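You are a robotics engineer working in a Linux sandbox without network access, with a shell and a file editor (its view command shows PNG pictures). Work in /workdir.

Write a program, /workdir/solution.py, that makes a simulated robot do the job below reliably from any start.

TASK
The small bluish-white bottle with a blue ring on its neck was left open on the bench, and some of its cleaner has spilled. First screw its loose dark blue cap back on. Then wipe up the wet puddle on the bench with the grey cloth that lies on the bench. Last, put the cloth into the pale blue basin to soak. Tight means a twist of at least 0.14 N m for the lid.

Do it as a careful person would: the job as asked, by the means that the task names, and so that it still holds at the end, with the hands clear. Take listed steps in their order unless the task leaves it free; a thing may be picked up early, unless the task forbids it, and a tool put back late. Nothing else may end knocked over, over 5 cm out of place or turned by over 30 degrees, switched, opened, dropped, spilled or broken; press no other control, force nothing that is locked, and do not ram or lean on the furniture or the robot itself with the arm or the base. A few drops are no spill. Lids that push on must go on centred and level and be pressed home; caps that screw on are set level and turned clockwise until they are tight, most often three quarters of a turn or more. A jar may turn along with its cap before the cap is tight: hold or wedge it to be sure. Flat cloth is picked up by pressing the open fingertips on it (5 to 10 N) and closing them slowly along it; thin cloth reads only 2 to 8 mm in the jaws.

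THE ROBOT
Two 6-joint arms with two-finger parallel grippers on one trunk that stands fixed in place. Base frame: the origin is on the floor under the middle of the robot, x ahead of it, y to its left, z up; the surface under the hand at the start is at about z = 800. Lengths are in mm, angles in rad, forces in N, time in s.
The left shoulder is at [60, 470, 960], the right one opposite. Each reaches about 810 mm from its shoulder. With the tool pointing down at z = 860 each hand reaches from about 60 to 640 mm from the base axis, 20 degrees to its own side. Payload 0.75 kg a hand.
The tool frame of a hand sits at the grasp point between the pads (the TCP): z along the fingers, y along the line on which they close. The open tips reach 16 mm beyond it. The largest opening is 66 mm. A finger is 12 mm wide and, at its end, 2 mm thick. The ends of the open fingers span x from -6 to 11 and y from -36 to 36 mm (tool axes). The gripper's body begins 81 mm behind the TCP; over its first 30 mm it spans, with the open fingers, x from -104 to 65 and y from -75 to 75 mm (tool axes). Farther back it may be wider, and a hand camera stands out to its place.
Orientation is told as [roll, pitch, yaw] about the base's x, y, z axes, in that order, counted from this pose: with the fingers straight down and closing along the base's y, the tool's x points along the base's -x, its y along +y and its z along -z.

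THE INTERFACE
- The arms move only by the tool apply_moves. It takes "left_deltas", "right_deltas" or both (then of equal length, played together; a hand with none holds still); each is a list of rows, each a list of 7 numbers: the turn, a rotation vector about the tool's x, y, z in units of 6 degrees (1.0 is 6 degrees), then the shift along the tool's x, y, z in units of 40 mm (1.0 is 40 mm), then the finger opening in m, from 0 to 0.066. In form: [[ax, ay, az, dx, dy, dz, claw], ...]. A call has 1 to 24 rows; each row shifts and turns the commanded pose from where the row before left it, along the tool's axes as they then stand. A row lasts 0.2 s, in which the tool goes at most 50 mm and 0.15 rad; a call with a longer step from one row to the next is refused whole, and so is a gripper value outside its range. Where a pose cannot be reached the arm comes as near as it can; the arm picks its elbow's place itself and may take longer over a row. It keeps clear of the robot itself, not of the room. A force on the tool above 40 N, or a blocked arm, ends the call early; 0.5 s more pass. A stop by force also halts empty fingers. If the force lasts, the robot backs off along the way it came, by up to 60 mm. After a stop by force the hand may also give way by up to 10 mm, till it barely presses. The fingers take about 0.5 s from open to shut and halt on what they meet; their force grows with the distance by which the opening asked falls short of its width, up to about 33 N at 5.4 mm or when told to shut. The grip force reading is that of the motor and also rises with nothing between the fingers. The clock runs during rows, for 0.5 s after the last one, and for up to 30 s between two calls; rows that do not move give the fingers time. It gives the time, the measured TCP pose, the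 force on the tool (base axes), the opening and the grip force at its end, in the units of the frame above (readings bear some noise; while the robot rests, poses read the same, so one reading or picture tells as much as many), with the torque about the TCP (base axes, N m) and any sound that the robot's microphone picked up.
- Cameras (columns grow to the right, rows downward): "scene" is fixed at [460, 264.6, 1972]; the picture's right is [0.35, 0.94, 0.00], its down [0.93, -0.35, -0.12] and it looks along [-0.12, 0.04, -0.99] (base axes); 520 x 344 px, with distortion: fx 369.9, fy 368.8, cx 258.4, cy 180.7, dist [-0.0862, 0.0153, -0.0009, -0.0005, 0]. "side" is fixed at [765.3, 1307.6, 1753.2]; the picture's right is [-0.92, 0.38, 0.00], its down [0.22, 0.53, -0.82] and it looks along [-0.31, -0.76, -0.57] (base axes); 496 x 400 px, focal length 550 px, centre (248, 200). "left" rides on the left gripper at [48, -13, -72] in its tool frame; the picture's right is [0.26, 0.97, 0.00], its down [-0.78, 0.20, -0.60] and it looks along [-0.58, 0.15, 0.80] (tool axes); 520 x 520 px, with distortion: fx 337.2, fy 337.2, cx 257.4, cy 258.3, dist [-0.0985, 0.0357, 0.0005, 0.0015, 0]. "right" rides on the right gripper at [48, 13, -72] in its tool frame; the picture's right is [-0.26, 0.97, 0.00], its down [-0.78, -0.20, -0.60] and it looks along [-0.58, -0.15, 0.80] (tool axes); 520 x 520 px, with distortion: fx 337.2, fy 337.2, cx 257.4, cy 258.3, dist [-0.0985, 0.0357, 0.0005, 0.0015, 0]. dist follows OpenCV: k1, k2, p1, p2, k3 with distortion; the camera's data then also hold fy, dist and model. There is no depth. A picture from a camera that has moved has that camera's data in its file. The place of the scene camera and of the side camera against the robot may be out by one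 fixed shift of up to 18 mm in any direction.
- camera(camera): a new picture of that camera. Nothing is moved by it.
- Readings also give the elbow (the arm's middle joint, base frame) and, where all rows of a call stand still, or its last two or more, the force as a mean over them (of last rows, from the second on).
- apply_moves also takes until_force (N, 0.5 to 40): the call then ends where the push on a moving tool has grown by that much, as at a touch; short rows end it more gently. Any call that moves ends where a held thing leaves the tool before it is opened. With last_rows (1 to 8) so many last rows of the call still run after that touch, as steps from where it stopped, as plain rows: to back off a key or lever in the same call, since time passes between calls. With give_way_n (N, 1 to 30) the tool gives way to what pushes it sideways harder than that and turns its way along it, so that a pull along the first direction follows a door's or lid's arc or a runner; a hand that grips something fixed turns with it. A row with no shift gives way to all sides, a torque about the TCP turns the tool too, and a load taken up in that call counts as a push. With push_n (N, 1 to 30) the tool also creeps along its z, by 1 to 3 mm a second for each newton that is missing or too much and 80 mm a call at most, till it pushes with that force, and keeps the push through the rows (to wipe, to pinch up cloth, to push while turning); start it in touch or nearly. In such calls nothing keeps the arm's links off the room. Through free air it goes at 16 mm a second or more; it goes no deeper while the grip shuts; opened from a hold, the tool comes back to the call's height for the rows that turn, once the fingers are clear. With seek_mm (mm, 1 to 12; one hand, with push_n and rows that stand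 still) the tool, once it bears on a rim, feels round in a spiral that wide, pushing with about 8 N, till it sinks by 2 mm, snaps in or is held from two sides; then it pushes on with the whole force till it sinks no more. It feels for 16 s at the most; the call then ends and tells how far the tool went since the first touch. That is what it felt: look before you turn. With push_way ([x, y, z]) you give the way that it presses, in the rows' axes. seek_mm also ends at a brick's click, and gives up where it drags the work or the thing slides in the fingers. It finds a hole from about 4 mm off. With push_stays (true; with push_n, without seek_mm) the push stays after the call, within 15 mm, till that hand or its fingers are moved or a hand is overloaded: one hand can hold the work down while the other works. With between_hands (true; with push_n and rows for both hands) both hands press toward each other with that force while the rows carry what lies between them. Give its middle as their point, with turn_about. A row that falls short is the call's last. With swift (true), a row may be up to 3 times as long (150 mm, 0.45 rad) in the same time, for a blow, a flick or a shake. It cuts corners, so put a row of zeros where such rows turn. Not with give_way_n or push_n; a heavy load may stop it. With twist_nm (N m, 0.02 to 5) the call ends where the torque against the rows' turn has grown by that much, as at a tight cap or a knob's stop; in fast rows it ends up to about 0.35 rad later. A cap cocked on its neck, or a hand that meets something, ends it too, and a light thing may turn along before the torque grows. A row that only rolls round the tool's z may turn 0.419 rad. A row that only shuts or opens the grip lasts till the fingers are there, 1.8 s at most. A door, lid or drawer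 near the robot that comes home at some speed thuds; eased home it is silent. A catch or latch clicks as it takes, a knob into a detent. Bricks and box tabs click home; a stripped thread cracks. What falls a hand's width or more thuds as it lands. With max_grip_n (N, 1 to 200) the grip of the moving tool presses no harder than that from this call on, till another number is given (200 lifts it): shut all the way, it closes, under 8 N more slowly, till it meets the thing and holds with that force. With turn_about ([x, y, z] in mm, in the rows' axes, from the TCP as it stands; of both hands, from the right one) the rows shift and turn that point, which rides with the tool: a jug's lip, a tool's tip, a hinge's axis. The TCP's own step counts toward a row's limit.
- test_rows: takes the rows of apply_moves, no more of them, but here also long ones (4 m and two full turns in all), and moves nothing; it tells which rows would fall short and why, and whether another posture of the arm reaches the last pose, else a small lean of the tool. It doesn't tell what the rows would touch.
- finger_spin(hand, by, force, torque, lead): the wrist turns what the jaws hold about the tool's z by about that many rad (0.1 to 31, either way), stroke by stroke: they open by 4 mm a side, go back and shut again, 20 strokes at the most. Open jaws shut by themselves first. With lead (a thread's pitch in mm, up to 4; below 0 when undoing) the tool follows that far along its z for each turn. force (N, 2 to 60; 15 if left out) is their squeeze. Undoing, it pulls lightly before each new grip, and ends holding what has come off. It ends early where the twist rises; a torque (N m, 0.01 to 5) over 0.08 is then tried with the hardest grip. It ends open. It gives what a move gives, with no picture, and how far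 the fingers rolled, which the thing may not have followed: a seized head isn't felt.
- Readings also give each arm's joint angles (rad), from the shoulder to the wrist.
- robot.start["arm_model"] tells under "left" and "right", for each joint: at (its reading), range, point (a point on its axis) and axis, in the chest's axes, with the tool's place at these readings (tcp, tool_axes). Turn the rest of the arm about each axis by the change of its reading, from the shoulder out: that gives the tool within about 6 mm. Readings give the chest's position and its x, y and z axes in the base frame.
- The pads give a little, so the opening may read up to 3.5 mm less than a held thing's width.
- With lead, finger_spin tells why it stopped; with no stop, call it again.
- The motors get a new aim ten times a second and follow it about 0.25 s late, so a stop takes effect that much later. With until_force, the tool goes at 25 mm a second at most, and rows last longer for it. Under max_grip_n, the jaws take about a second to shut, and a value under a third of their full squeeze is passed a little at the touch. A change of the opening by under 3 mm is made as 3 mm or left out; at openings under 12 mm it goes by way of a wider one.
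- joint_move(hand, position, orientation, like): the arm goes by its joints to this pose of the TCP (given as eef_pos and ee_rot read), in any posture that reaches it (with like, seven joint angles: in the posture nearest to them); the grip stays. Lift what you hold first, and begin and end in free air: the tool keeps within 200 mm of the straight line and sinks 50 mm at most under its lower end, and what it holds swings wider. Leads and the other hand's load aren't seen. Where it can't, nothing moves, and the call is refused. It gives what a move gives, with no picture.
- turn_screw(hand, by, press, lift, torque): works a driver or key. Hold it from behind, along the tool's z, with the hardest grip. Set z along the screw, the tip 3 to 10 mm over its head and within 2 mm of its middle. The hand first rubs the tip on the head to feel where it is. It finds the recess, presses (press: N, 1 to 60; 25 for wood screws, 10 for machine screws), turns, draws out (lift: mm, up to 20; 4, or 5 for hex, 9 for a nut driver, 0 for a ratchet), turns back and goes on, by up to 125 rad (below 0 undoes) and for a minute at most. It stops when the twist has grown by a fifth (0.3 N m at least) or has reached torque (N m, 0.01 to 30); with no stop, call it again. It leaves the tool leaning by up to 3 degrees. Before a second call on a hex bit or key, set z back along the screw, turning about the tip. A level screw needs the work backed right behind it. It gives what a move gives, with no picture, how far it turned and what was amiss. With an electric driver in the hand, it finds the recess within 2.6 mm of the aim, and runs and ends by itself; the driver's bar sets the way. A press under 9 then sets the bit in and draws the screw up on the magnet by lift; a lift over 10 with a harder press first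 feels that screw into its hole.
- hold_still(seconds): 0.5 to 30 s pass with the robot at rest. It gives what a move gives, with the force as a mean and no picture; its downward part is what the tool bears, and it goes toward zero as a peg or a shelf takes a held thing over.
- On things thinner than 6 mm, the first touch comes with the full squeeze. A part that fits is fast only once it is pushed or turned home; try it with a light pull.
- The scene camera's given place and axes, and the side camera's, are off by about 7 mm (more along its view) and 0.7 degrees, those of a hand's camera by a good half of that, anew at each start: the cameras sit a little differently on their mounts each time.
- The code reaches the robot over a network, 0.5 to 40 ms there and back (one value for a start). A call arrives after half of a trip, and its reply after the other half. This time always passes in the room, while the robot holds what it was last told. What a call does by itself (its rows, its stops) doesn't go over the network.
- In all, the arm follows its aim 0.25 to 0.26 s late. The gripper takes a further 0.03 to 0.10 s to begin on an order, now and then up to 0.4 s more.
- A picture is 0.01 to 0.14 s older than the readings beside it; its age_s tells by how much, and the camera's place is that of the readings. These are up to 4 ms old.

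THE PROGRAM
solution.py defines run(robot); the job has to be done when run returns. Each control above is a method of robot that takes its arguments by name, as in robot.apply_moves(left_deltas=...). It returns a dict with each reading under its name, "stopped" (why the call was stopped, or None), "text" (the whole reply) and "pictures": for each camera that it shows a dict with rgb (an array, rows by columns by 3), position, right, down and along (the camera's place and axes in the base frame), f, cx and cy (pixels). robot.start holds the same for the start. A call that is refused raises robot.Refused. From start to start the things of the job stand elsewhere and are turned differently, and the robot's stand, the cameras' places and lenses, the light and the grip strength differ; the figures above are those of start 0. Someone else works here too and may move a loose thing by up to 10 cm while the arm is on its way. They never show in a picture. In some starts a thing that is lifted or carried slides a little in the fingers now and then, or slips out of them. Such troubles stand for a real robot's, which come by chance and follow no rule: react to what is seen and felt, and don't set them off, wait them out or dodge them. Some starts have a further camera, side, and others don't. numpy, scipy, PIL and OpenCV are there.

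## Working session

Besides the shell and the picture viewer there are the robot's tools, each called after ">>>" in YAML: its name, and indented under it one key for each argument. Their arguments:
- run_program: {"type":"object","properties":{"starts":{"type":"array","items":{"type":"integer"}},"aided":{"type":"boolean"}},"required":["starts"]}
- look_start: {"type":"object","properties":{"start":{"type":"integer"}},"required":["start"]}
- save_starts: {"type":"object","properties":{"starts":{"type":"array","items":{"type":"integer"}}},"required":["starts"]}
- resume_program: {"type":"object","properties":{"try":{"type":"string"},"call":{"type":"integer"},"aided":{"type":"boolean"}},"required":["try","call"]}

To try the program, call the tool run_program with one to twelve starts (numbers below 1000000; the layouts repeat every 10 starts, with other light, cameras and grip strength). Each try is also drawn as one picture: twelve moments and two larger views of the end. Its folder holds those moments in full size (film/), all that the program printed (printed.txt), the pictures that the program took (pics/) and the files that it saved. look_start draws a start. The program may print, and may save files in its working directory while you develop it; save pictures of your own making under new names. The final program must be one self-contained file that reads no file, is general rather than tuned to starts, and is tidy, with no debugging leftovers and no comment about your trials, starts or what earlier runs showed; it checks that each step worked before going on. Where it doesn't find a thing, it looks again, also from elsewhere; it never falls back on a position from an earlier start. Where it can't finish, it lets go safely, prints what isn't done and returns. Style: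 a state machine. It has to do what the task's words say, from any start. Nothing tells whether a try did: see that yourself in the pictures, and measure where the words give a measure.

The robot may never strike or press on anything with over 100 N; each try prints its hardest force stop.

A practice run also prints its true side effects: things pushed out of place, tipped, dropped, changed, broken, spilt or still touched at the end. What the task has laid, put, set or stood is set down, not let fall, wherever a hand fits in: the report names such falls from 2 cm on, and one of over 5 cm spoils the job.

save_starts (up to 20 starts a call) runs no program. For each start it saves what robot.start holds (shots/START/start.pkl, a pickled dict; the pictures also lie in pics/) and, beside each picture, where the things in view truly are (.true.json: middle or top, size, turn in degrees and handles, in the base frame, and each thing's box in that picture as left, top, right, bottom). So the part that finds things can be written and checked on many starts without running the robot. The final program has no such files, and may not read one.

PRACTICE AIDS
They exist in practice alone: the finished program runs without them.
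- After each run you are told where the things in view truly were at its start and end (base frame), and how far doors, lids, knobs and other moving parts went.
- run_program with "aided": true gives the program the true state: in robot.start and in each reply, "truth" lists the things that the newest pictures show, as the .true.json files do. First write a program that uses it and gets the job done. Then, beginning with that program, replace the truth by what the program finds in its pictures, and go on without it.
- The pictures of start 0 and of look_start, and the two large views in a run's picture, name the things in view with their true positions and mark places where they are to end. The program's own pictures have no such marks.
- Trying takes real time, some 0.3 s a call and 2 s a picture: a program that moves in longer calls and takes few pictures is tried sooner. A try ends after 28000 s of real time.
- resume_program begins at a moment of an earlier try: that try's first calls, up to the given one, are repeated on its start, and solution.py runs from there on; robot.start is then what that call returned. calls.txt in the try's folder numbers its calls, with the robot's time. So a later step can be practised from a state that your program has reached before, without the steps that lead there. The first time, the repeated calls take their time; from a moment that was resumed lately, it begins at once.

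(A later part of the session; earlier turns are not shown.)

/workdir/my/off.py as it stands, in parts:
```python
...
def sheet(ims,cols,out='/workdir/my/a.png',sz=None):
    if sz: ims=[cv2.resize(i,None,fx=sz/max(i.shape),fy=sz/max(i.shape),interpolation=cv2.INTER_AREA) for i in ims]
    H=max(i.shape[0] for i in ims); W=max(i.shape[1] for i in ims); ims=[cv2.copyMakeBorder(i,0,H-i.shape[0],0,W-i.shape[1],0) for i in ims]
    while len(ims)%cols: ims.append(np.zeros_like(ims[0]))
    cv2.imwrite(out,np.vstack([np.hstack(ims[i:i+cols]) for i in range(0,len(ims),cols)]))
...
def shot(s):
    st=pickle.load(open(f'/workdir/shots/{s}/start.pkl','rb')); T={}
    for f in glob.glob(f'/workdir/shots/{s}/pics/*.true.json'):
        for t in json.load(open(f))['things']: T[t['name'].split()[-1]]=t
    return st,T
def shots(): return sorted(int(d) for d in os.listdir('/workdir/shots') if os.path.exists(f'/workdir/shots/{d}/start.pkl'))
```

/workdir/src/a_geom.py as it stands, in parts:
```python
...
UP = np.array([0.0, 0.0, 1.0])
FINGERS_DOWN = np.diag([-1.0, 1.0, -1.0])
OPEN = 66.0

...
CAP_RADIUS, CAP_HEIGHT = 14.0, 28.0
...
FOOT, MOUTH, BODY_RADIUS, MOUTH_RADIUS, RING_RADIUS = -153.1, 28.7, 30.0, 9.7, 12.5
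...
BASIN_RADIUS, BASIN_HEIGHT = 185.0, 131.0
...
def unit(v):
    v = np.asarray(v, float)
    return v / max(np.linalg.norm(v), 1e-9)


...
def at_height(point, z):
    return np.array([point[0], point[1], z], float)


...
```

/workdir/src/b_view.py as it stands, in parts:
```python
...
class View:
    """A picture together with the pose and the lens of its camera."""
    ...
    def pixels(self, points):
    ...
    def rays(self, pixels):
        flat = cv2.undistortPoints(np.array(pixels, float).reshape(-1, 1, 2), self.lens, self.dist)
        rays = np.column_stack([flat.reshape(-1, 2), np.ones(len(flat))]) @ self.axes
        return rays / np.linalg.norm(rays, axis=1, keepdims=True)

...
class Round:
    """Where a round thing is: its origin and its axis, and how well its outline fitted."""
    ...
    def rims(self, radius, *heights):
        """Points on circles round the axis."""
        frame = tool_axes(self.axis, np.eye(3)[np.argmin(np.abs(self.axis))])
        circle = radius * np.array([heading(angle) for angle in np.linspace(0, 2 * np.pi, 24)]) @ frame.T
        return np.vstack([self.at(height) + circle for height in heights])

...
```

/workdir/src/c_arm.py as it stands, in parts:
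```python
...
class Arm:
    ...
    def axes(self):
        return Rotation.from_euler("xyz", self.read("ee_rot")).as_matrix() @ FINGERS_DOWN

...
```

View /workdir/my/a.png

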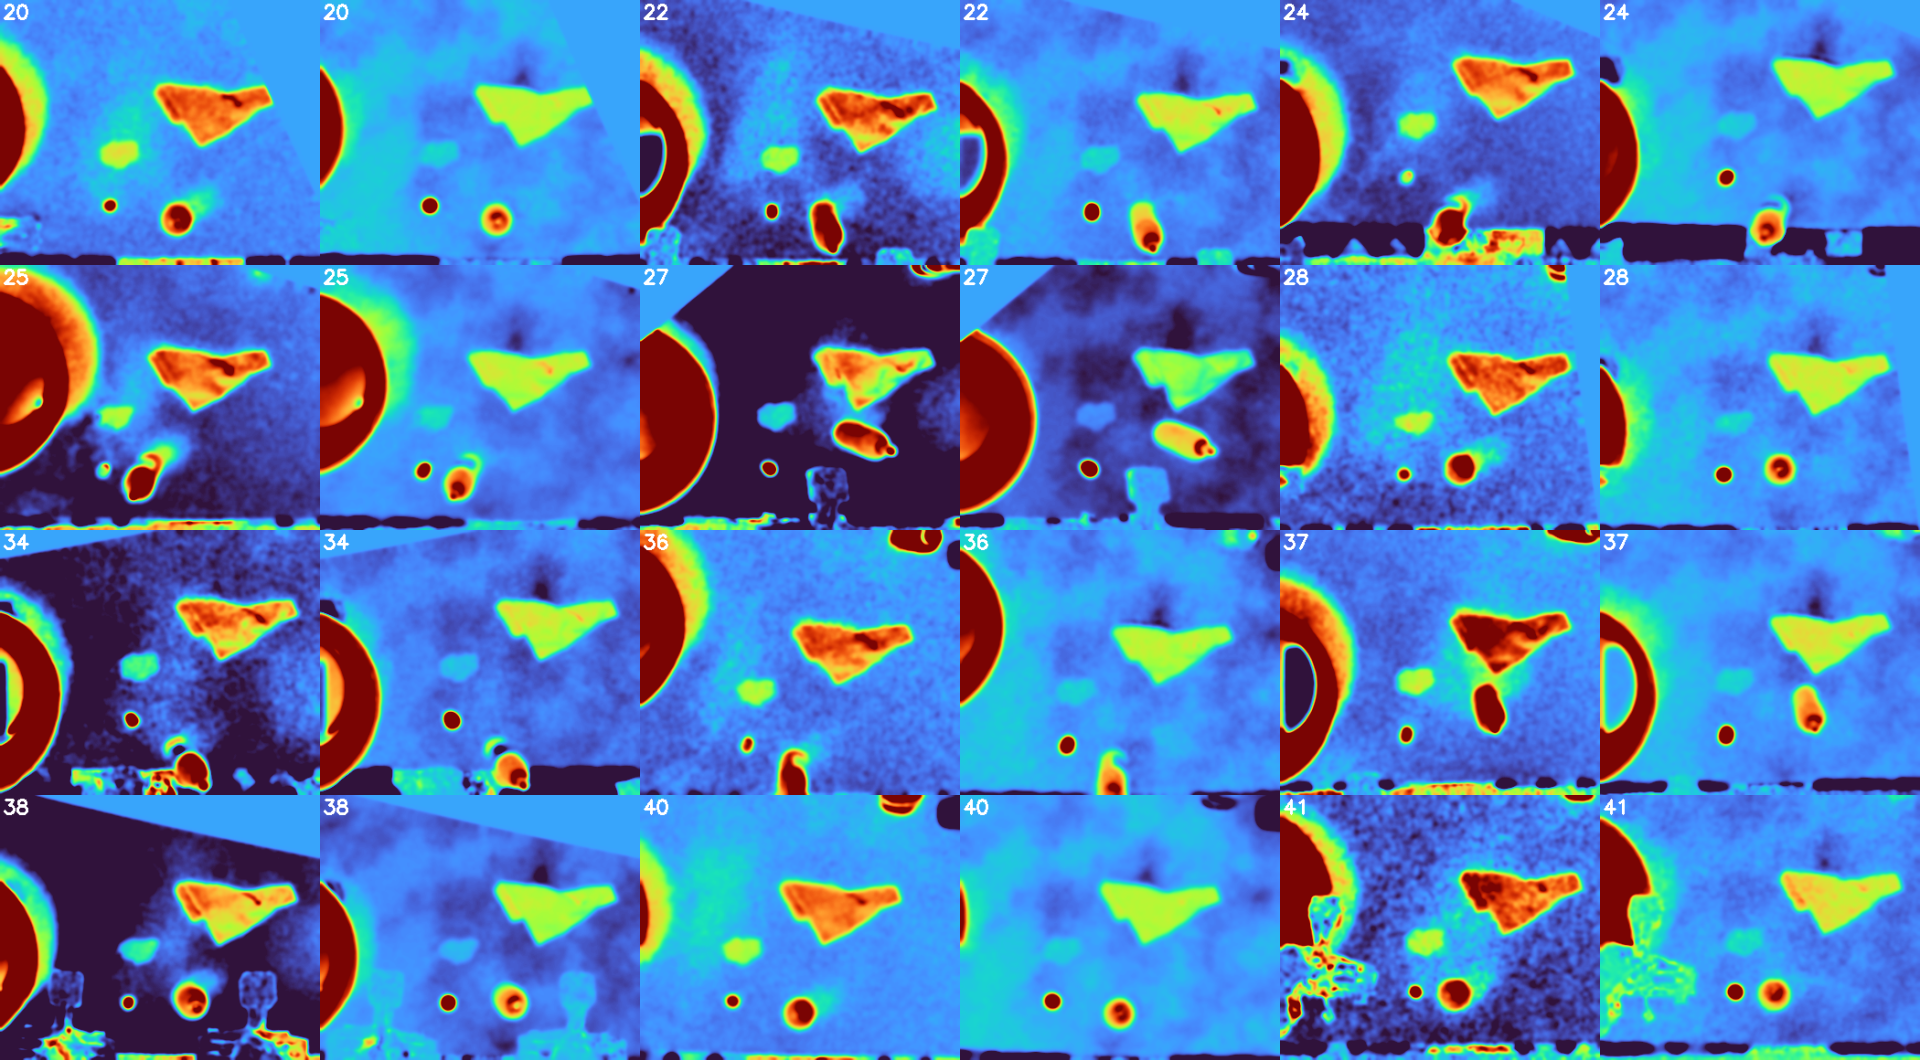

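```bash
cd /workdir && cat > src/b_wide.py <<'EOF'
# ---------------------------------------------------------------- overview of the bench

CELL = 2.5
GRID = np.stack(np.broadcast_arrays(np.arange(200, 760, CELL)[:, None], np.arange(-400, 800, CELL), BENCH), -1)


def blur(image, mm):
    return cv2.GaussianBlur(image.astype(np.float32), (0, 0), mm / CELL)


def depth(mask):
    """How far each cell of a map lies inside a mask."""
    return CELL * cv2.distanceTransform(mask.astype(np.uint8), cv2.DIST_L2, 5)


def grow(mask, mm):
    return depth(~mask) <= mm


def patches(mask, least, most=np.inf):
    """The connected parts of a mask whose areas lie between two bounds."""
    labels, _ = ndimage.label(mask)
    areas = np.bincount(labels.ravel()) * CELL ** 2
    return [labels == i for i, area in enumerate(areas) if i and least <= area <= most]


class Overview:
    """A picture redrawn as a map of the bench, in colours counted from that of the bare bench."""

    def __init__(self, view):
        self.view = view
        points = GRID.reshape(-1, 3)
        self.pixels = view.pixels(points).reshape(*GRID.shape[:2], 2).astype(np.float32)
        ahead = (GRID - view.eye) @ view.axes[2] > 0.6 * np.linalg.norm(GRID - view.eye, axis=2)
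        self.seen = view.inside(self.pixels) & ahead
        r, g, b = np.log(cv2.GaussianBlur(view.rgb, (0, 0), 0.8) + 3).transpose(2, 0, 1)
        tones = np.dstack([g, g - r, b - r])
        shown = sample_map(tones, self.pixels)[self.seen & (GRID[..., 0] > 240)]
        shown = shown[(shown[:, 0] > np.percentile(shown[:, 0], 90) - 0.6) & (np.abs(shown[:, 2]) < 0.22)]
        self.tones = tones - np.median(shown, 0)
        self.light, self.green, self.blue = sample_map(self.tones, self.pixels).transpose(2, 0, 1)

    def lift(self, points, z):
        """Where things truly are that stand at height z and show at these points of the map."""
        eye = self.view.eye
        return eye + (points - eye) * (z - eye[2]) / (BENCH - eye[2])

    def blue_spots(self, z):
        """The place at height z, the area and the greatest blueness of each dark blue spot."""
        deep = self.tones[..., 2] - self.tones[..., 1]
        labels, count = ndimage.label(deep > 0.24, np.ones((3, 3)))
        for i, box in enumerate(ndimage.find_objects(labels)):
            rows, columns = np.nonzero(labels[box] == i + 1)
            rows, columns = rows + box[0].start, columns + box[1].start
            ray = unit(self.view.rays([[columns.mean(), rows.mean()]])[0])
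            reach = (z - self.view.eye[2]) / min(ray[2], -1e-3)
            place = self.view.eye + reach * ray
            area = len(rows) * (reach / self.view.lens[0, 0]) ** 2 * (ray @ self.view.axes[2]) ** 3
            if (place[:2] > GRID[0, 0, :2]).all() and (place[:2] < GRID[-1, -1, :2] - 60).all():
                yield place, area, deep[rows, columns].max()

    def tones_within(self, points):
        """The colours inside the outline of a convex thing, and those just round it."""
        mask = np.zeros(self.tones.shape[:2], np.uint8)
        hull = cv2.convexHull(self.view.pixels(points).round().astype(np.int32))
        cv2.fillConvexPoly(mask, hull, 1)
        wide = cv2.polylines(mask.copy(), [hull], True, 1, 9)
        return self.tones[mask > 0], self.tones[wide > cv2.dilate(mask, np.ones((3, 3)))]

    def cap(self):
        spots = [(deep, place) for place, area, deep in self.blue_spots(BENCH + CAP_HEIGHT / 2)
                 if 450 < area < 2000 and deep > 0.65]
        return max(spots, key=lambda spot: spot[0])[1] if spots else None

    def bottle(self, capped):
        """The place of the bottle's ring: a blue spot on top of a pale blue body."""
        best, best_score = None, 0.35
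        for place, area, _ in self.blue_spots(BENCH - FOOT + 16 * capped):
            if 80 < area < 2500:
                ring = Round(at_height(place, BENCH - FOOT), UP)
                inside, around = self.tones_within(ring.rims(BODY_RADIUS - 3, FOOT + 20, -30))
                if len(inside) and len(around):
                    score = ((inside[:, 2] > 0.1) & (inside[:, 0] > -0.8)).mean() - 0.7 * (around[:, 2] > 0.1).mean()
                    if score > best_score:
                        best, best_score = ring.origin, score
        self.score = best_score
        return best

    def basin(self):
        """The middle of the basin's rim, from the part of its outline that shows."""
        pale = self.seen & (self.blue > 0.3) & (self.green > 0.12) & (self.light > -0.45)
        found = patches(depth(pale) > 5, 15000)
        if not found:
            return None
        basin = ndimage.binary_fill_holes(grow(max(found, key=np.sum), 5))
        edge = basin & (depth(basin) <= CELL) & (depth(self.seen & (self.light > -0.8)) > 10)
        edge[[0, 1, -2, -1]] = edge[:, [0, 1, -2, -1]] = False
        rim = self.lift(GRID[edge], BENCH + BASIN_HEIGHT)
        if len(rim) < 80:
            return None
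        rough = self.lift(GRID[basin].mean(0), BENCH + BASIN_HEIGHT)
        middles = rough + np.mgrid[-120:121:4, -120:121:4, 0:1].reshape(3, -1).T
        misses = np.linalg.norm(middles[:, None] - rim[::3], axis=2) - BASIN_RADIUS
        votes = np.exp(-(misses / 7) ** 2).mean(1)
        self.score = votes.max()
        return middles[np.argmax(votes)] if votes.max() > 0.3 else None

    def cloth(self, hidden):
        """The points of the bench that the cloth covers."""
        grey = (self.seen & ~hidden & (blur(self.blue, 3) > 0.08) & (blur(self.blue, 3) < 0.3)
                & (self.light < -0.12) & (self.light > -0.85))
        found = [grow(patch, 8) for patch in patches(depth(ndimage.binary_closing(grey, iterations=2)) > 8, 2500, 60000)]
        found = [patch for patch in found if np.median(self.light[patch]) < -0.22 and np.median(self.blue[patch]) > 0.1]
        return self.lift(GRID[max(found, key=np.sum)], BENCH + 15) if found else None

    def behind(self, *bodies):
        """The part of the map that convex things hide."""
        mask = np.zeros(self.tones.shape[:2], np.uint8)
        for points in bodies:
            cv2.fillConvexPoly(mask, cv2.convexHull(self.view.pixels(points).round().astype(np.int32)), 1)
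        return sample_map(mask, self.pixels) > 0

    def wetness(self, hidden):
        """How much greener than the bench around it each cell is; liquid reads about 0.04."""
        bare = depth(self.seen & ~hidden & (self.blue < 0.11) & (self.blue > -0.15) & (self.light > -0.6)) > 4
        green = blur(self.green * bare, 3) / (blur(bare, 3) + 1e-3)
        dry = bare
        for _ in range(3):
            ground = blur(green * dry, 35) / (blur(dry, 35) + 1e-4)
            dry = bare & (green < ground + 0.012)
        return (green - ground) * bare, bare

    def puddle(self, hidden):
        """The points of the bench that are wet: a greener, darker patch with a sharp edge all round."""
        wetness, bare = self.wetness(hidden)
        best, best_score = None, 0.0
        for threshold in (0.015, 0.022, 0.03, 0.04):
            for patch in patches(depth(wetness > threshold) > 3, 800, 15000):
                patch = ndimage.binary_fill_holes(grow(patch, 3))
                inner, outer = patch & (depth(patch) > 3) & (depth(patch) < 9), grow(patch, 8) & ~grow(patch, 3)
                if bare[outer].mean() > 0.75:
                    outer &= bare
                    score = min((np.median(wetness[inner]) - np.median(wetness[outer])) / 0.04,
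                                (np.median(self.light[outer]) - np.median(self.light[inner])) / 0.12)
                    self.cands.append((round(float(score),2),GRID[patch].mean(0)[:2].round()))
                    if score > best_score:
                        best, best_score = GRID[patch], score
        self.score = best_score
        return best


def sample_map(image, pixels):
    return cv2.remap(image, pixels[..., 0], pixels[..., 1], cv2.INTER_LINEAR)


EOF
sed -i 's/^OPEN = 66.0/OPEN = 66.0\nBENCH = 800.0/' src/a_geom.py
cat > my/b2.py <<'EOF'
from off import *
import time
cam=sys.argv[1]
for s in shots():
    st,T=shot(s); t0=time.time(); o=Overview(View(st['pictures'][cam])); o.cands=[]
    e=lambda p,n,d=(0,0): None if p is None else (p[:2]-T[n]['centre'][:2]-np.array(d)).round().astype(int).tolist() if n in T else p.round()
    cap=o.cap(); b=o.bottle(False); sb=o.score; ba=o.basin(); sba=o.score
    bodies=[]
    if b is not None: bodies.append(Round(b,UP).rims(36,FOOT,0))
    if ba is not None: bodies.append(Round(ba,UP).rims(195,0))
    h=o.behind(*bodies)
    cl=o.cloth(h); p=o.puddle(h)
    other=max([c[0] for c in o.cands if np.linalg.norm(c[1]-T['lid']['centre'][:2]-[90,-20])>50],default=0) if 'lid' in T else None
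    print(s,'cap',e(cap,'lid'),'bottle',e(b,'bottle'),round(sb,2),'basin',e(ba,'basin'),round(sba,2),'cloth',None if cl is None else (e(cl.mean(0),'cloth'),int(len(cl)*6.25)),'puddle',None if p is None else (e(p.mean(0),'lid',(90,-20)),int(len(p)*6.25)),round(o.score,2),other,round(time.time()-t0,2))
EOF
python3 my/b2.py scene; python3 my/b2.py side
```

```text
0 cap [-8, -3] bottle [2, 1] 0.63 basin [3, 3] 0.51 cloth ([-6, -6], 19556) puddle ([15, 1], 4300) 0.77 0 0.15
1 cap [14, -9] bottle None 0.35 basin [-2, -22] 0.54 cloth ([13, -11], 18606) puddle ([350, -337], 1168) 1.47 1.47 0.15
2 cap [-10, -10] bottle None 0.35 basin [4, -4] 0.36 cloth ([-13, -10], 17175) puddle ([11, -10], 3987) 0.7 0 0.14
4 cap [6, 6] bottle None 0.35 basin [-3, 2] 0.62 cloth ([3, -2], 20281) puddle ([28, 4], 3606) 0.72 0 0.13
5 cap [1, 3] bottle [0, 94] 0.37 basin [-7, 1] 0.55 cloth ([1, 1], 19293) puddle ([341, -328], 2918) 0.75 0.75 0.15
6 cap [-19, 0] bottle None 0.35 basin [-11, -1] 0.63 cloth ([-20, -9], 19387) puddle ([334, -341], 4687) 1.52 1.52 0.15
7 cap [-7, -9] bottle [3, -4] 0.76 basin [-6, -15] 0.56 cloth ([-5, -16], 17418) puddle ([17, -8], 4187) 0.9 0 0.11
8 cap [-6, -18] bottle None 0.35 basin [-24, -33] 0.46 cloth ([-8, -22], 18943) puddle ([339, -351], 2918) 1.16 1.16 0.15
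9 cap [3, 7] bottle None 0.35 basin [-7, 1] 0.6 cloth ([3, 0], 20256) puddle ([25, 7], 4331) 0.71 0 0.12
10 cap [11, -1] bottle [22, 3] 0.71 basin [16, 10] 0.49 cloth ([20, -2], 17031) puddle ([33, 1], 3775) 0.72 0 0.13
11 cap [-15, -1] bottle None 0.35 basin [-5, 9] 0.62 cloth ([-5, -3], 16225) puddle ([8, 1], 4112) 0.77 0 0.14
12 cap [-15, 12] bottle [-5, 115] 0.36 basin [-28, 4] 0.48 cloth ([-16, 9], 18325) puddle ([336, -320], 4675) 1.22 1.22 0.15
14 cap [-7, 5] bottle None 0.35 basin [1, 14] 0.77 cloth ([-6, -1], 19581) puddle ([16, 6], 3793) 0.88 0.41 0.13
15 cap [-13, -8] bottle None 0.35 basin [-26, -16] 0.47 cloth ([-16, -15], 20137) puddle ([333, -347], 4687) 0.76 0.76 0.15
16 cap None bottle None 0.35 basin [-2, -27] 0.51 cloth ([-14, -35], 19068) puddle ([6, -37], 2756) 0.71 0.6 0.13
17 cap None bottle None 0.35 basin [-23, -24] 0.56 cloth ([-15, 0], 17562) puddle ([10, -14], 4306) 0.81 0 0.11
18 cap [-4, 3] bottle None 0.35 basin [-15, -13] 0.51 cloth ([-8, 8], 17656) puddle ([18, 3], 3300) 0.72 0 0.12
19 cap [-6, 4] bottle None 0.35 basin [-9, 0] 0.71 cloth ([-7, -9], 20462) puddle ([16, 1], 4543) 0.77 0.49 0.14
20 cap [1, -11] bottle None 0.35 basin [-7, -25] 0.46 cloth ([0, -10], 17406) puddle ([24, -11], 4137) 0.65 0 0.13
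21 cap [10, -11] bottle None 0.35 basin [7, -23] 0.6 cloth ([17, -24], 16818) puddle ([32, -13], 4337) 0.82 0 0.12
22 cap [-7, -8] bottle [4, -6] 0.77 basin [-8, -26] 0.45 cloth ([-9, -10], 17987) puddle ([14, -6], 4106) 0.84 0 0.12
24 cap None bottle None 0.35 basin [16, -15] 0.5 cloth ([12, -5], 17700) puddle ([38, 1], 3662) 0.76 0.55 0.14
25 cap None bottle None 0.35 basin [1, -11] 0.49 cloth ([5, -3], 18568) puddle ([29, -2], 2893) 0.77 0 0.13
26 cap [-5, 19] bottle [40, 107] 0.36 basin [5, 17] 0.6 cloth ([-5, 14], 19306) puddle ([340, -314], 3281) 1.2 1.2 0.16
27 cap [9, 2] bottle [12, 9] 0.91 basin [20, 14] 0.45 cloth ([9, -4], 18193) puddle ([31, 4], 4237) 0.86 0 0.15
28 cap [-8, 8] bottle None 0.35 basin [-18, 4] 0.62 cloth ([-5, 2], 19462) puddle ([17, 5], 3225) 0.68 0.4 0.14
29 cap [-7, 8] bottle None 0.35 basin [-18, 2] 0.49 cloth ([-6, 4], 20400) puddle ([16, 9], 3687) 0.69 0 0.14
30 cap [-4, 11] bottle None 0.35 basin [-9, 8] 0.54 cloth ([-4, 4], 19200) puddle ([342, -329], 2800) 1.04 1.04 0.16
31 cap [-11, -4] bottle None 0.35 basin [-23, -19] 0.51 cloth ([-12, -10], 19181) puddle ([10, -4], 4106) 0.75 0 0.14
32 cap [1, -4] bottle None 0.35 basin [-17, -14] 0.45 cloth ([-1, -7], 18506) puddle ([343, -333], 2581) 1.46 1.46 0.13
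34 cap [-11, -5] bottle [-1, -4] 0.46 basin [-10, -11] 0.52 cloth ([-9, -9], 19118) puddle ([12, -4], 4175) 0.89 0 0.11
35 cap [7, -3] bottle [1, 84] 0.37 basin [0, -12] 0.52 cloth ([4, -9], 20031) puddle ([344, -346], 2068) 1.1 1.1 0.15
36 cap None bottle None 0.35 basin [-18, -17] 0.47 cloth ([-21, 14], 13281) puddle ([8, -4], 3968) 0.71 0.44 0.16
37 cap [8, 4] bottle None 0.35 basin [2, -6] 0.55 cloth ([9, 3], 17456) puddle ([31, 5], 4068) 0.79 0.35 0.15
38 cap [-2, 1] bottle None 0.35 basin [14, 2] 0.55 cloth ([-4, -9], 19737) puddle ([22, -3], 3662) 0.85 0 0.12
39 cap [-7, -4] bottle None 0.35 basin [-14, -8] 0.7 cloth ([-8, -10], 19168) puddle ([15, -4], 4081) 0.74 0 0.12
40 cap [-1, 27] bottle None 0.35 basin [-3, 24] 0.56 cloth None puddle ([340, -318], 3225) 1.25 1.25 0.18
41 cap [19, -17] bottle None 0.35 basin [5, -28] 0.52 cloth ([18, -21], 20737) puddle ([40, -16], 3600) 0.7 0 0.13
0 cap [-5, -13] bottle None 0.35 basin [-1, 6] 0.54 cloth ([8, -12], 14325) puddle ([18, -18], 3768) 0.7 0 0.17
1 cap [-10, -4] bottle [-4, -10] 0.8 basin [-7, -17] 0.57 cloth ([-17, 14], 14137) puddle ([350, 24], 2000) 0.25 0.25 0.12
2 cap [-5, -22] bottle None 0.35 basin [0, 2] 0.58 cloth ([-226, 36], 7837) puddle ([20, -21], 4131) 0.73 0 0.16
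4 cap [17, -1] bottle [14, 0] 0.75 basin [20, -2] 0.7 cloth None puddle ([40, 2], 4025) 0.76 0 0.16
5 cap [1, -2] bottle None 0.35 basin [-7, -6] 0.56 cloth None puddle ([21, -3], 3906) 0.72 0 0.15
6 cap [-7, -6] bottle None 0.35 basin [-10, -12] 0.61 cloth None puddle ([14, -5], 4006) 0.8 0 0.11
7 cap [-3, -9] bottle [4, 0] 0.76 basin [-2, 13] 0.77 cloth ([-1, -27], 13056) puddle ([-199, -259], 2375) 0.7 0.7 0.12
8 cap [14, 1] bottle None 0.35 basin [3, -4] 0.69 cloth ([14, -24], 13518) puddle ([167, -314], 1981) 0.96 0.96 0.15
9 cap [-6, 2] bottle None 0.35 basin [3, -8] 0.53 cloth ([-30, 359], 19300) puddle ([9, 18], 1406) 0.99 0.36 0.12
10 cap [0, 2] bottle [-2, -8] 0.46 basin [9, 5] 0.63 cloth ([34, 424], 22025) puddle ([23, 4], 4343) 1.05 0 0.13
11 cap [-11, 0] bottle [-11, 9] 0.57 basin [-9, 12] 0.58 cloth None puddle ([11, -1], 4125) 0.77 0 0.12
12 cap [-3, -3] bottle [-2, 0] 0.65 basin [2, 11] 0.8 cloth ([14, 41], 11037) puddle None 0.0 0 0.12
14 cap [-5, -26] bottle [-8, -25] 0.43 basin [-5, -5] 0.76 cloth ([11, -29], 14956) puddle ([20, -25], 4318) 0.88 0 0.13
15 cap [9, -15] bottle [1, -12] 0.85 basin [-2, -22] 0.45 cloth ([6, -17], 20312) puddle ([30, -16], 3456) 0.79 0 0.13
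16 cap [12, -8] bottle None 0.35 basin [-2, -13] 0.47 cloth None puddle ([34, -5], 4037) 0.67 0 0.17
17 cap [-2, -14] bottle None 0.35 basin [1, 7] 0.73 cloth ([4, -16], 16825) puddle ([21, -13], 4087) 0.77 0 0.14
18 cap [-9, -10] bottle [-9, -2] 0.82 basin [-3, 8] 0.75 cloth ([-2, -11], 15675) puddle ([15, -9], 3581) 0.8 0 0.12
19 cap [-8, 8] bottle [-1, 13] 0.88 basin [0, 20] 0.62 cloth ([-1, 6], 15425) puddle ([15, 9], 4193) 0.9 0 0.14
20 cap [-4, 6] bottle [0, -9] 0.74 basin [0, 8] 0.42 cloth None puddle ([20, 1], 4093) 0.75 0 0.13
21 cap [-4, 2] bottle None 0.35 basin [3, -9] 0.59 cloth ([39, 416], 18568) puddle ([20, -25], 1225) 1.03 0.31 0.12
22 cap [0, 2] bottle [5, -4] 0.61 basin [3, -5] 0.66 cloth ([-7, 19], 14768) puddle ([23, 3], 4168) 0.98 0 0.13
24 cap [19, 2] bottle [13, 6] 0.74 basin [13, 6] 0.69 cloth None puddle ([42, -12], 2106) 0.74 0 0.15
25 cap None bottle None 0.35 basin [12, -6] 0.59 cloth ([75, 284], 11675) puddle ([28, 3], 3662) 0.78 0 0.13
26 cap [-7, -12] bottle [1, -20] 0.43 basin [4, 5] 0.59 cloth ([6, -12], 14937) puddle ([15, -18], 3456) 0.64 0 0.12
27 cap [-12, 6] bottle None 0.35 basin [-16, -10] 0.63 cloth ([-21, 26], 14731) puddle ([10, 6], 4100) 0.94 0 0.13
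28 cap [8, -12] bottle [7, -10] 0.72 basin [8, 7] 0.79 cloth ([24, -10], 14406) puddle ([31, -12], 3950) 0.76 0 0.14
29 cap [-1, -5] bottle [-5, -1] 0.86 basin [5, -16] 0.4 cloth None puddle ([19, -13], 3700) 0.68 0 0.13
30 cap [16, -2] bottle [13, 2] 0.49 basin [17, -1] 0.47 cloth None puddle ([37, -14], 2975) 0.86 0.42 0.15
31 cap [-5, -14] bottle None 0.35 basin [-1, 6] 0.68 cloth ([11, -6], 12987) puddle ([19, -11], 4256) 0.64 0 0.16
32 cap [2, -16] bottle None 0.35 basin [-15, 7] 0.56 cloth None puddle ([23, -17], 3375) 0.67 0 0.15
34 cap [-12, -20] bottle [116, 252] 0.37 basin [-8, 4] 0.73 cloth ([-9, -44], 13725) puddle ([13, -18], 4556) 0.7 0 0.15
35 cap [3, 6] bottle None 0.35 basin [-12, 3] 0.41 cloth None puddle ([23, 4], 3481) 0.57 0 0.12
36 cap None bottle [-6, 0] 0.88 basin [-7, 5] 0.73 cloth None puddle ([17, -24], 2068) 0.68 0 0.15
37 cap [-7, -30] bottle [-37, 314] 0.36 basin [-4, -8] 0.67 cloth ([-149, -70], 15506) puddle None 0.0 0 0.12
38 cap [-11, 17] bottle [-6, 11] 0.5 basin [-13, 8] 0.84 cloth ([-18, 33], 15487) puddle ([13, 18], 3106) 0.89 0 0.13
39 cap [-4, 0] bottle [-1, 1] 0.64 basin [5, 12] 0.71 cloth ([7, 0], 13912) puddle ([19, -5], 3462) 0.79 0 0.12
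40 cap [-8, 7] bottle [-5, 0] 0.83 basin [-16, -8] 0.54 cloth None puddle ([14, 8], 3900) 0.78 0.51 0.12
41 cap [-13, -10] bottle None 0.35 basin [-6, 7] 0.67 cloth ([-5, -8], 17637) puddle ([11, -7], 4181) 0.89 0 0.12
```

```bash
cd /workdir && ls src && cat > my/b3.py <<'EOF'
from off import *
cam=sys.argv[1]; ims=[]
for s in shots():
    st,T=shot(s); v=View(st['pictures'][cam]); o=Overview(v); deep=o.tones[...,2]-o.tones[...,1]
    out=[s]
    for n,z in(('lid',814),('bottle',953)):
        if n not in T: continue
        p=v.pixels(at_height(T[n]['centre'],z))[0].round().astype(int); w=deep[max(p[1]-11,0):p[1]+12,max(p[0]-11,0):p[0]+12]
        out+=[n,round(float(w.max()),2),int((w>0.15).sum()),int((w>0.24).sum())]
    p=v.pixels(at_height(T['bottle']['centre'],900))[0].round().astype(int)
    rgb=np.pad(v.rgb,((40,40),(40,40),(0,0)))[p[1]:p[1]+80,p[0]:p[0]+80]
    im=cv2.resize(rgb[...,::-1].astype(np.uint8),None,fx=2.5,fy=2.5,interpolation=cv2.INTER_CUBIC); cv2.putText(im,str(s),(3,14),0,0.5,(0,0,255),1); ims.append(im)
    c=o.tones[tuple(v.pixels(at_height(T['cloth']['centre'],830))[0].round().astype(int)[::-1])]
    print(*out,'cloth',[round(float(x),2) for x in c])
sheet(ims,8)
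EOF
python3 my/b3.py side | head -20; python3 my/b3.py scene
```

```text
a_geom.py
b_view.py
b_wide.py
c_arm.py
dbg.py
0 lid 1.1 143 124 bottle 0.35 41 11 cloth [-0.27, 0.09, 0.14]
1 lid 0.87 165 147 bottle 0.37 56 21 cloth [-0.33, 0.1, 0.13]
2 lid 1.05 147 133 bottle 0.25 30 1 cloth [-0.26, 0.09, 0.12]
4 lid 1.09 161 145 bottle 0.34 46 19 cloth [-0.14, 0.09, 0.13]
5 lid 1.12 194 166 bottle 0.27 52 10 cloth [-0.17, 0.08, 0.13]
6 lid 1.13 144 125 bottle 0.26 49 3 cloth [-0.17, 0.07, 0.11]
7 lid 1.09 351 191 bottle 0.32 52 19 cloth [-0.4, 0.1, 0.13]
8 lid 1.12 147 131 bottle 0.31 42 10 cloth [-0.26, 0.09, 0.13]
9 lid 0.94 181 163 bottle 0.34 65 21 cloth [-0.31, 0.11, 0.14]
10 lid 0.93 171 150 bottle 0.49 114 59 cloth [-0.27, 0.11, 0.16]
11 lid 1.1 170 147 bottle 0.31 45 13 cloth [-0.2, 0.07, 0.11]
12 lid 1.15 211 183 bottle 0.59 221 68 cloth [-0.13, 0.09, 0.19]
14 lid 1.12 199 122 bottle 0.33 40 15 cloth [-0.29, 0.09, 0.13]
15 lid 1.09 166 143 bottle 0.27 48 14 cloth [-0.21, 0.09, 0.13]
16 lid 1.11 145 132 bottle 0.32 44 11 cloth [-0.13, 0.09, 0.14]
17 lid 1.08 196 175 bottle 0.28 45 10 cloth [-0.31, 0.1, 0.14]
18 lid 1.1 172 157 bottle 0.34 42 16 cloth [-0.28, 0.09, 0.14]
19 lid 0.95 135 120 bottle 0.34 55 21 cloth [-0.25, 0.1, 0.14]
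20 lid 0.94 168 140 bottle 0.87 104 48 cloth [-0.17, 0.08, 0.12]
21 lid 0.91 175 146 bottle 0.27 71 8 cloth [-0.31, 0.11, 0.15]
0 lid 0.9 99 81 bottle 0.3 62 15 cloth [-0.24, 0.1, 0.16]
1 lid 0.75 78 64 bottle 0.24 63 0 cloth [-0.18, 0.09, 0.14]
2 lid 0.84 94 73 bottle 0.25 47 6 cloth [-0.28, 0.09, 0.13]
4 lid 0.85 83 64 bottle 0.27 57 8 cloth [-0.22, 0.1, 0.16]
5 lid 0.87 94 77 bottle 0.26 58 3 cloth [-0.22, 0.09, 0.14]
6 lid 0.79 66 50 bottle 0.21 52 0 cloth [-0.26, 0.09, 0.14]
7 lid 0.86 139 120 bottle 0.3 68 18 cloth [-0.47, 0.11, 0.15]
8 lid 0.8 77 67 bottle 0.27 38 8 cloth [-0.4, 0.11, 0.14]
9 lid 0.9 76 59 bottle 0.29 39 5 cloth [-0.2, 0.09, 0.15]
10 lid 0.95 90 74 bottle 0.3 37 8 cloth [-0.21, 0.09, 0.16]
11 lid 0.91 94 77 bottle 0.27 43 6 cloth [-0.27, 0.11, 0.15]
12 lid 0.83 75 59 bottle 0.24 44 0 cloth [-0.3, 0.1, 0.14]
14 lid 1.02 86 73 bottle 0.23 48 0 cloth [-0.23, 0.1, 0.15]
15 lid 0.96 99 83 bottle 0.25 46 4 cloth [-0.26, 0.1, 0.14]
16 lid 0.52 54 42 bottle 0.22 26 0 cloth [-0.32, 0.1, 0.14]
17 lid 0.53 90 69 bottle 0.21 30 0 cloth [-0.4, 0.14, 0.17]
18 lid 0.71 87 68 bottle 0.21 39 0 cloth [-0.31, 0.1, 0.14]
19 lid 0.93 83 66 bottle 0.24 65 0 cloth [-0.21, 0.1, 0.14]
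20 lid 0.75 72 62 bottle 0.21 17 0 cloth [-0.21, 0.09, 0.13]
21 lid 0.85 73 59 bottle 0.2 25 0 cloth [-0.18, 0.09, 0.15]
22 lid 0.79 112 93 bottle 0.34 60 18 cloth [-0.3, 0.11, 0.15]
24 lid 0.5 82 62 bottle 0.16 6 0 cloth [-0.24, 0.1, 0.14]
25 lid 0.6 76 59 bottle 0.21 24 0 cloth [-0.22, 0.1, 0.15]
26 lid 0.79 60 46 bottle 0.23 50 0 cloth [-0.21, 0.1, 0.14]
27 lid 0.96 115 95 bottle 0.31 52 17 cloth [-0.3, 0.11, 0.14]
28 lid 0.66 79 65 bottle 0.24 64 3 cloth [-0.21, 0.09, 0.13]
29 lid 0.77 77 61 bottle 0.28 47 6 cloth [-0.24, 0.11, 0.16]
30 lid 0.69 74 60 bottle 0.26 41 6 cloth [-0.16, 0.09, 0.13]
31 lid 0.83 77 64 bottle 0.2 30 0 cloth [-0.27, 0.11, 0.15]
32 lid 0.66 74 59 bottle 0.23 51 0 cloth [-0.21, 0.1, 0.14]
34 lid 0.93 107 88 bottle 0.31 57 15 cloth [-0.32, 0.12, 0.16]
35 lid 0.82 84 66 bottle 0.25 69 2 cloth [-0.22, 0.1, 0.15]
36 lid 0.61 73 54 bottle 0.22 20 0 cloth [-0.29, 0.1, 0.13]
37 lid 0.77 91 75 bottle 0.22 17 0 cloth [-0.39, 0.12, 0.15]
38 lid 0.83 107 93 bottle 0.32 51 9 cloth [-0.28, 0.11, 0.16]
39 lid 0.75 97 81 bottle 0.21 34 0 cloth [-0.27, 0.1, 0.15]
40 lid 0.68 59 43 bottle 0.2 35 0 cloth [-0.2, 0.08, 0.12]
41 lid 0.81 71 59 bottle 0.22 42 0 cloth [-0.27, 0.12, 0.17]
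```

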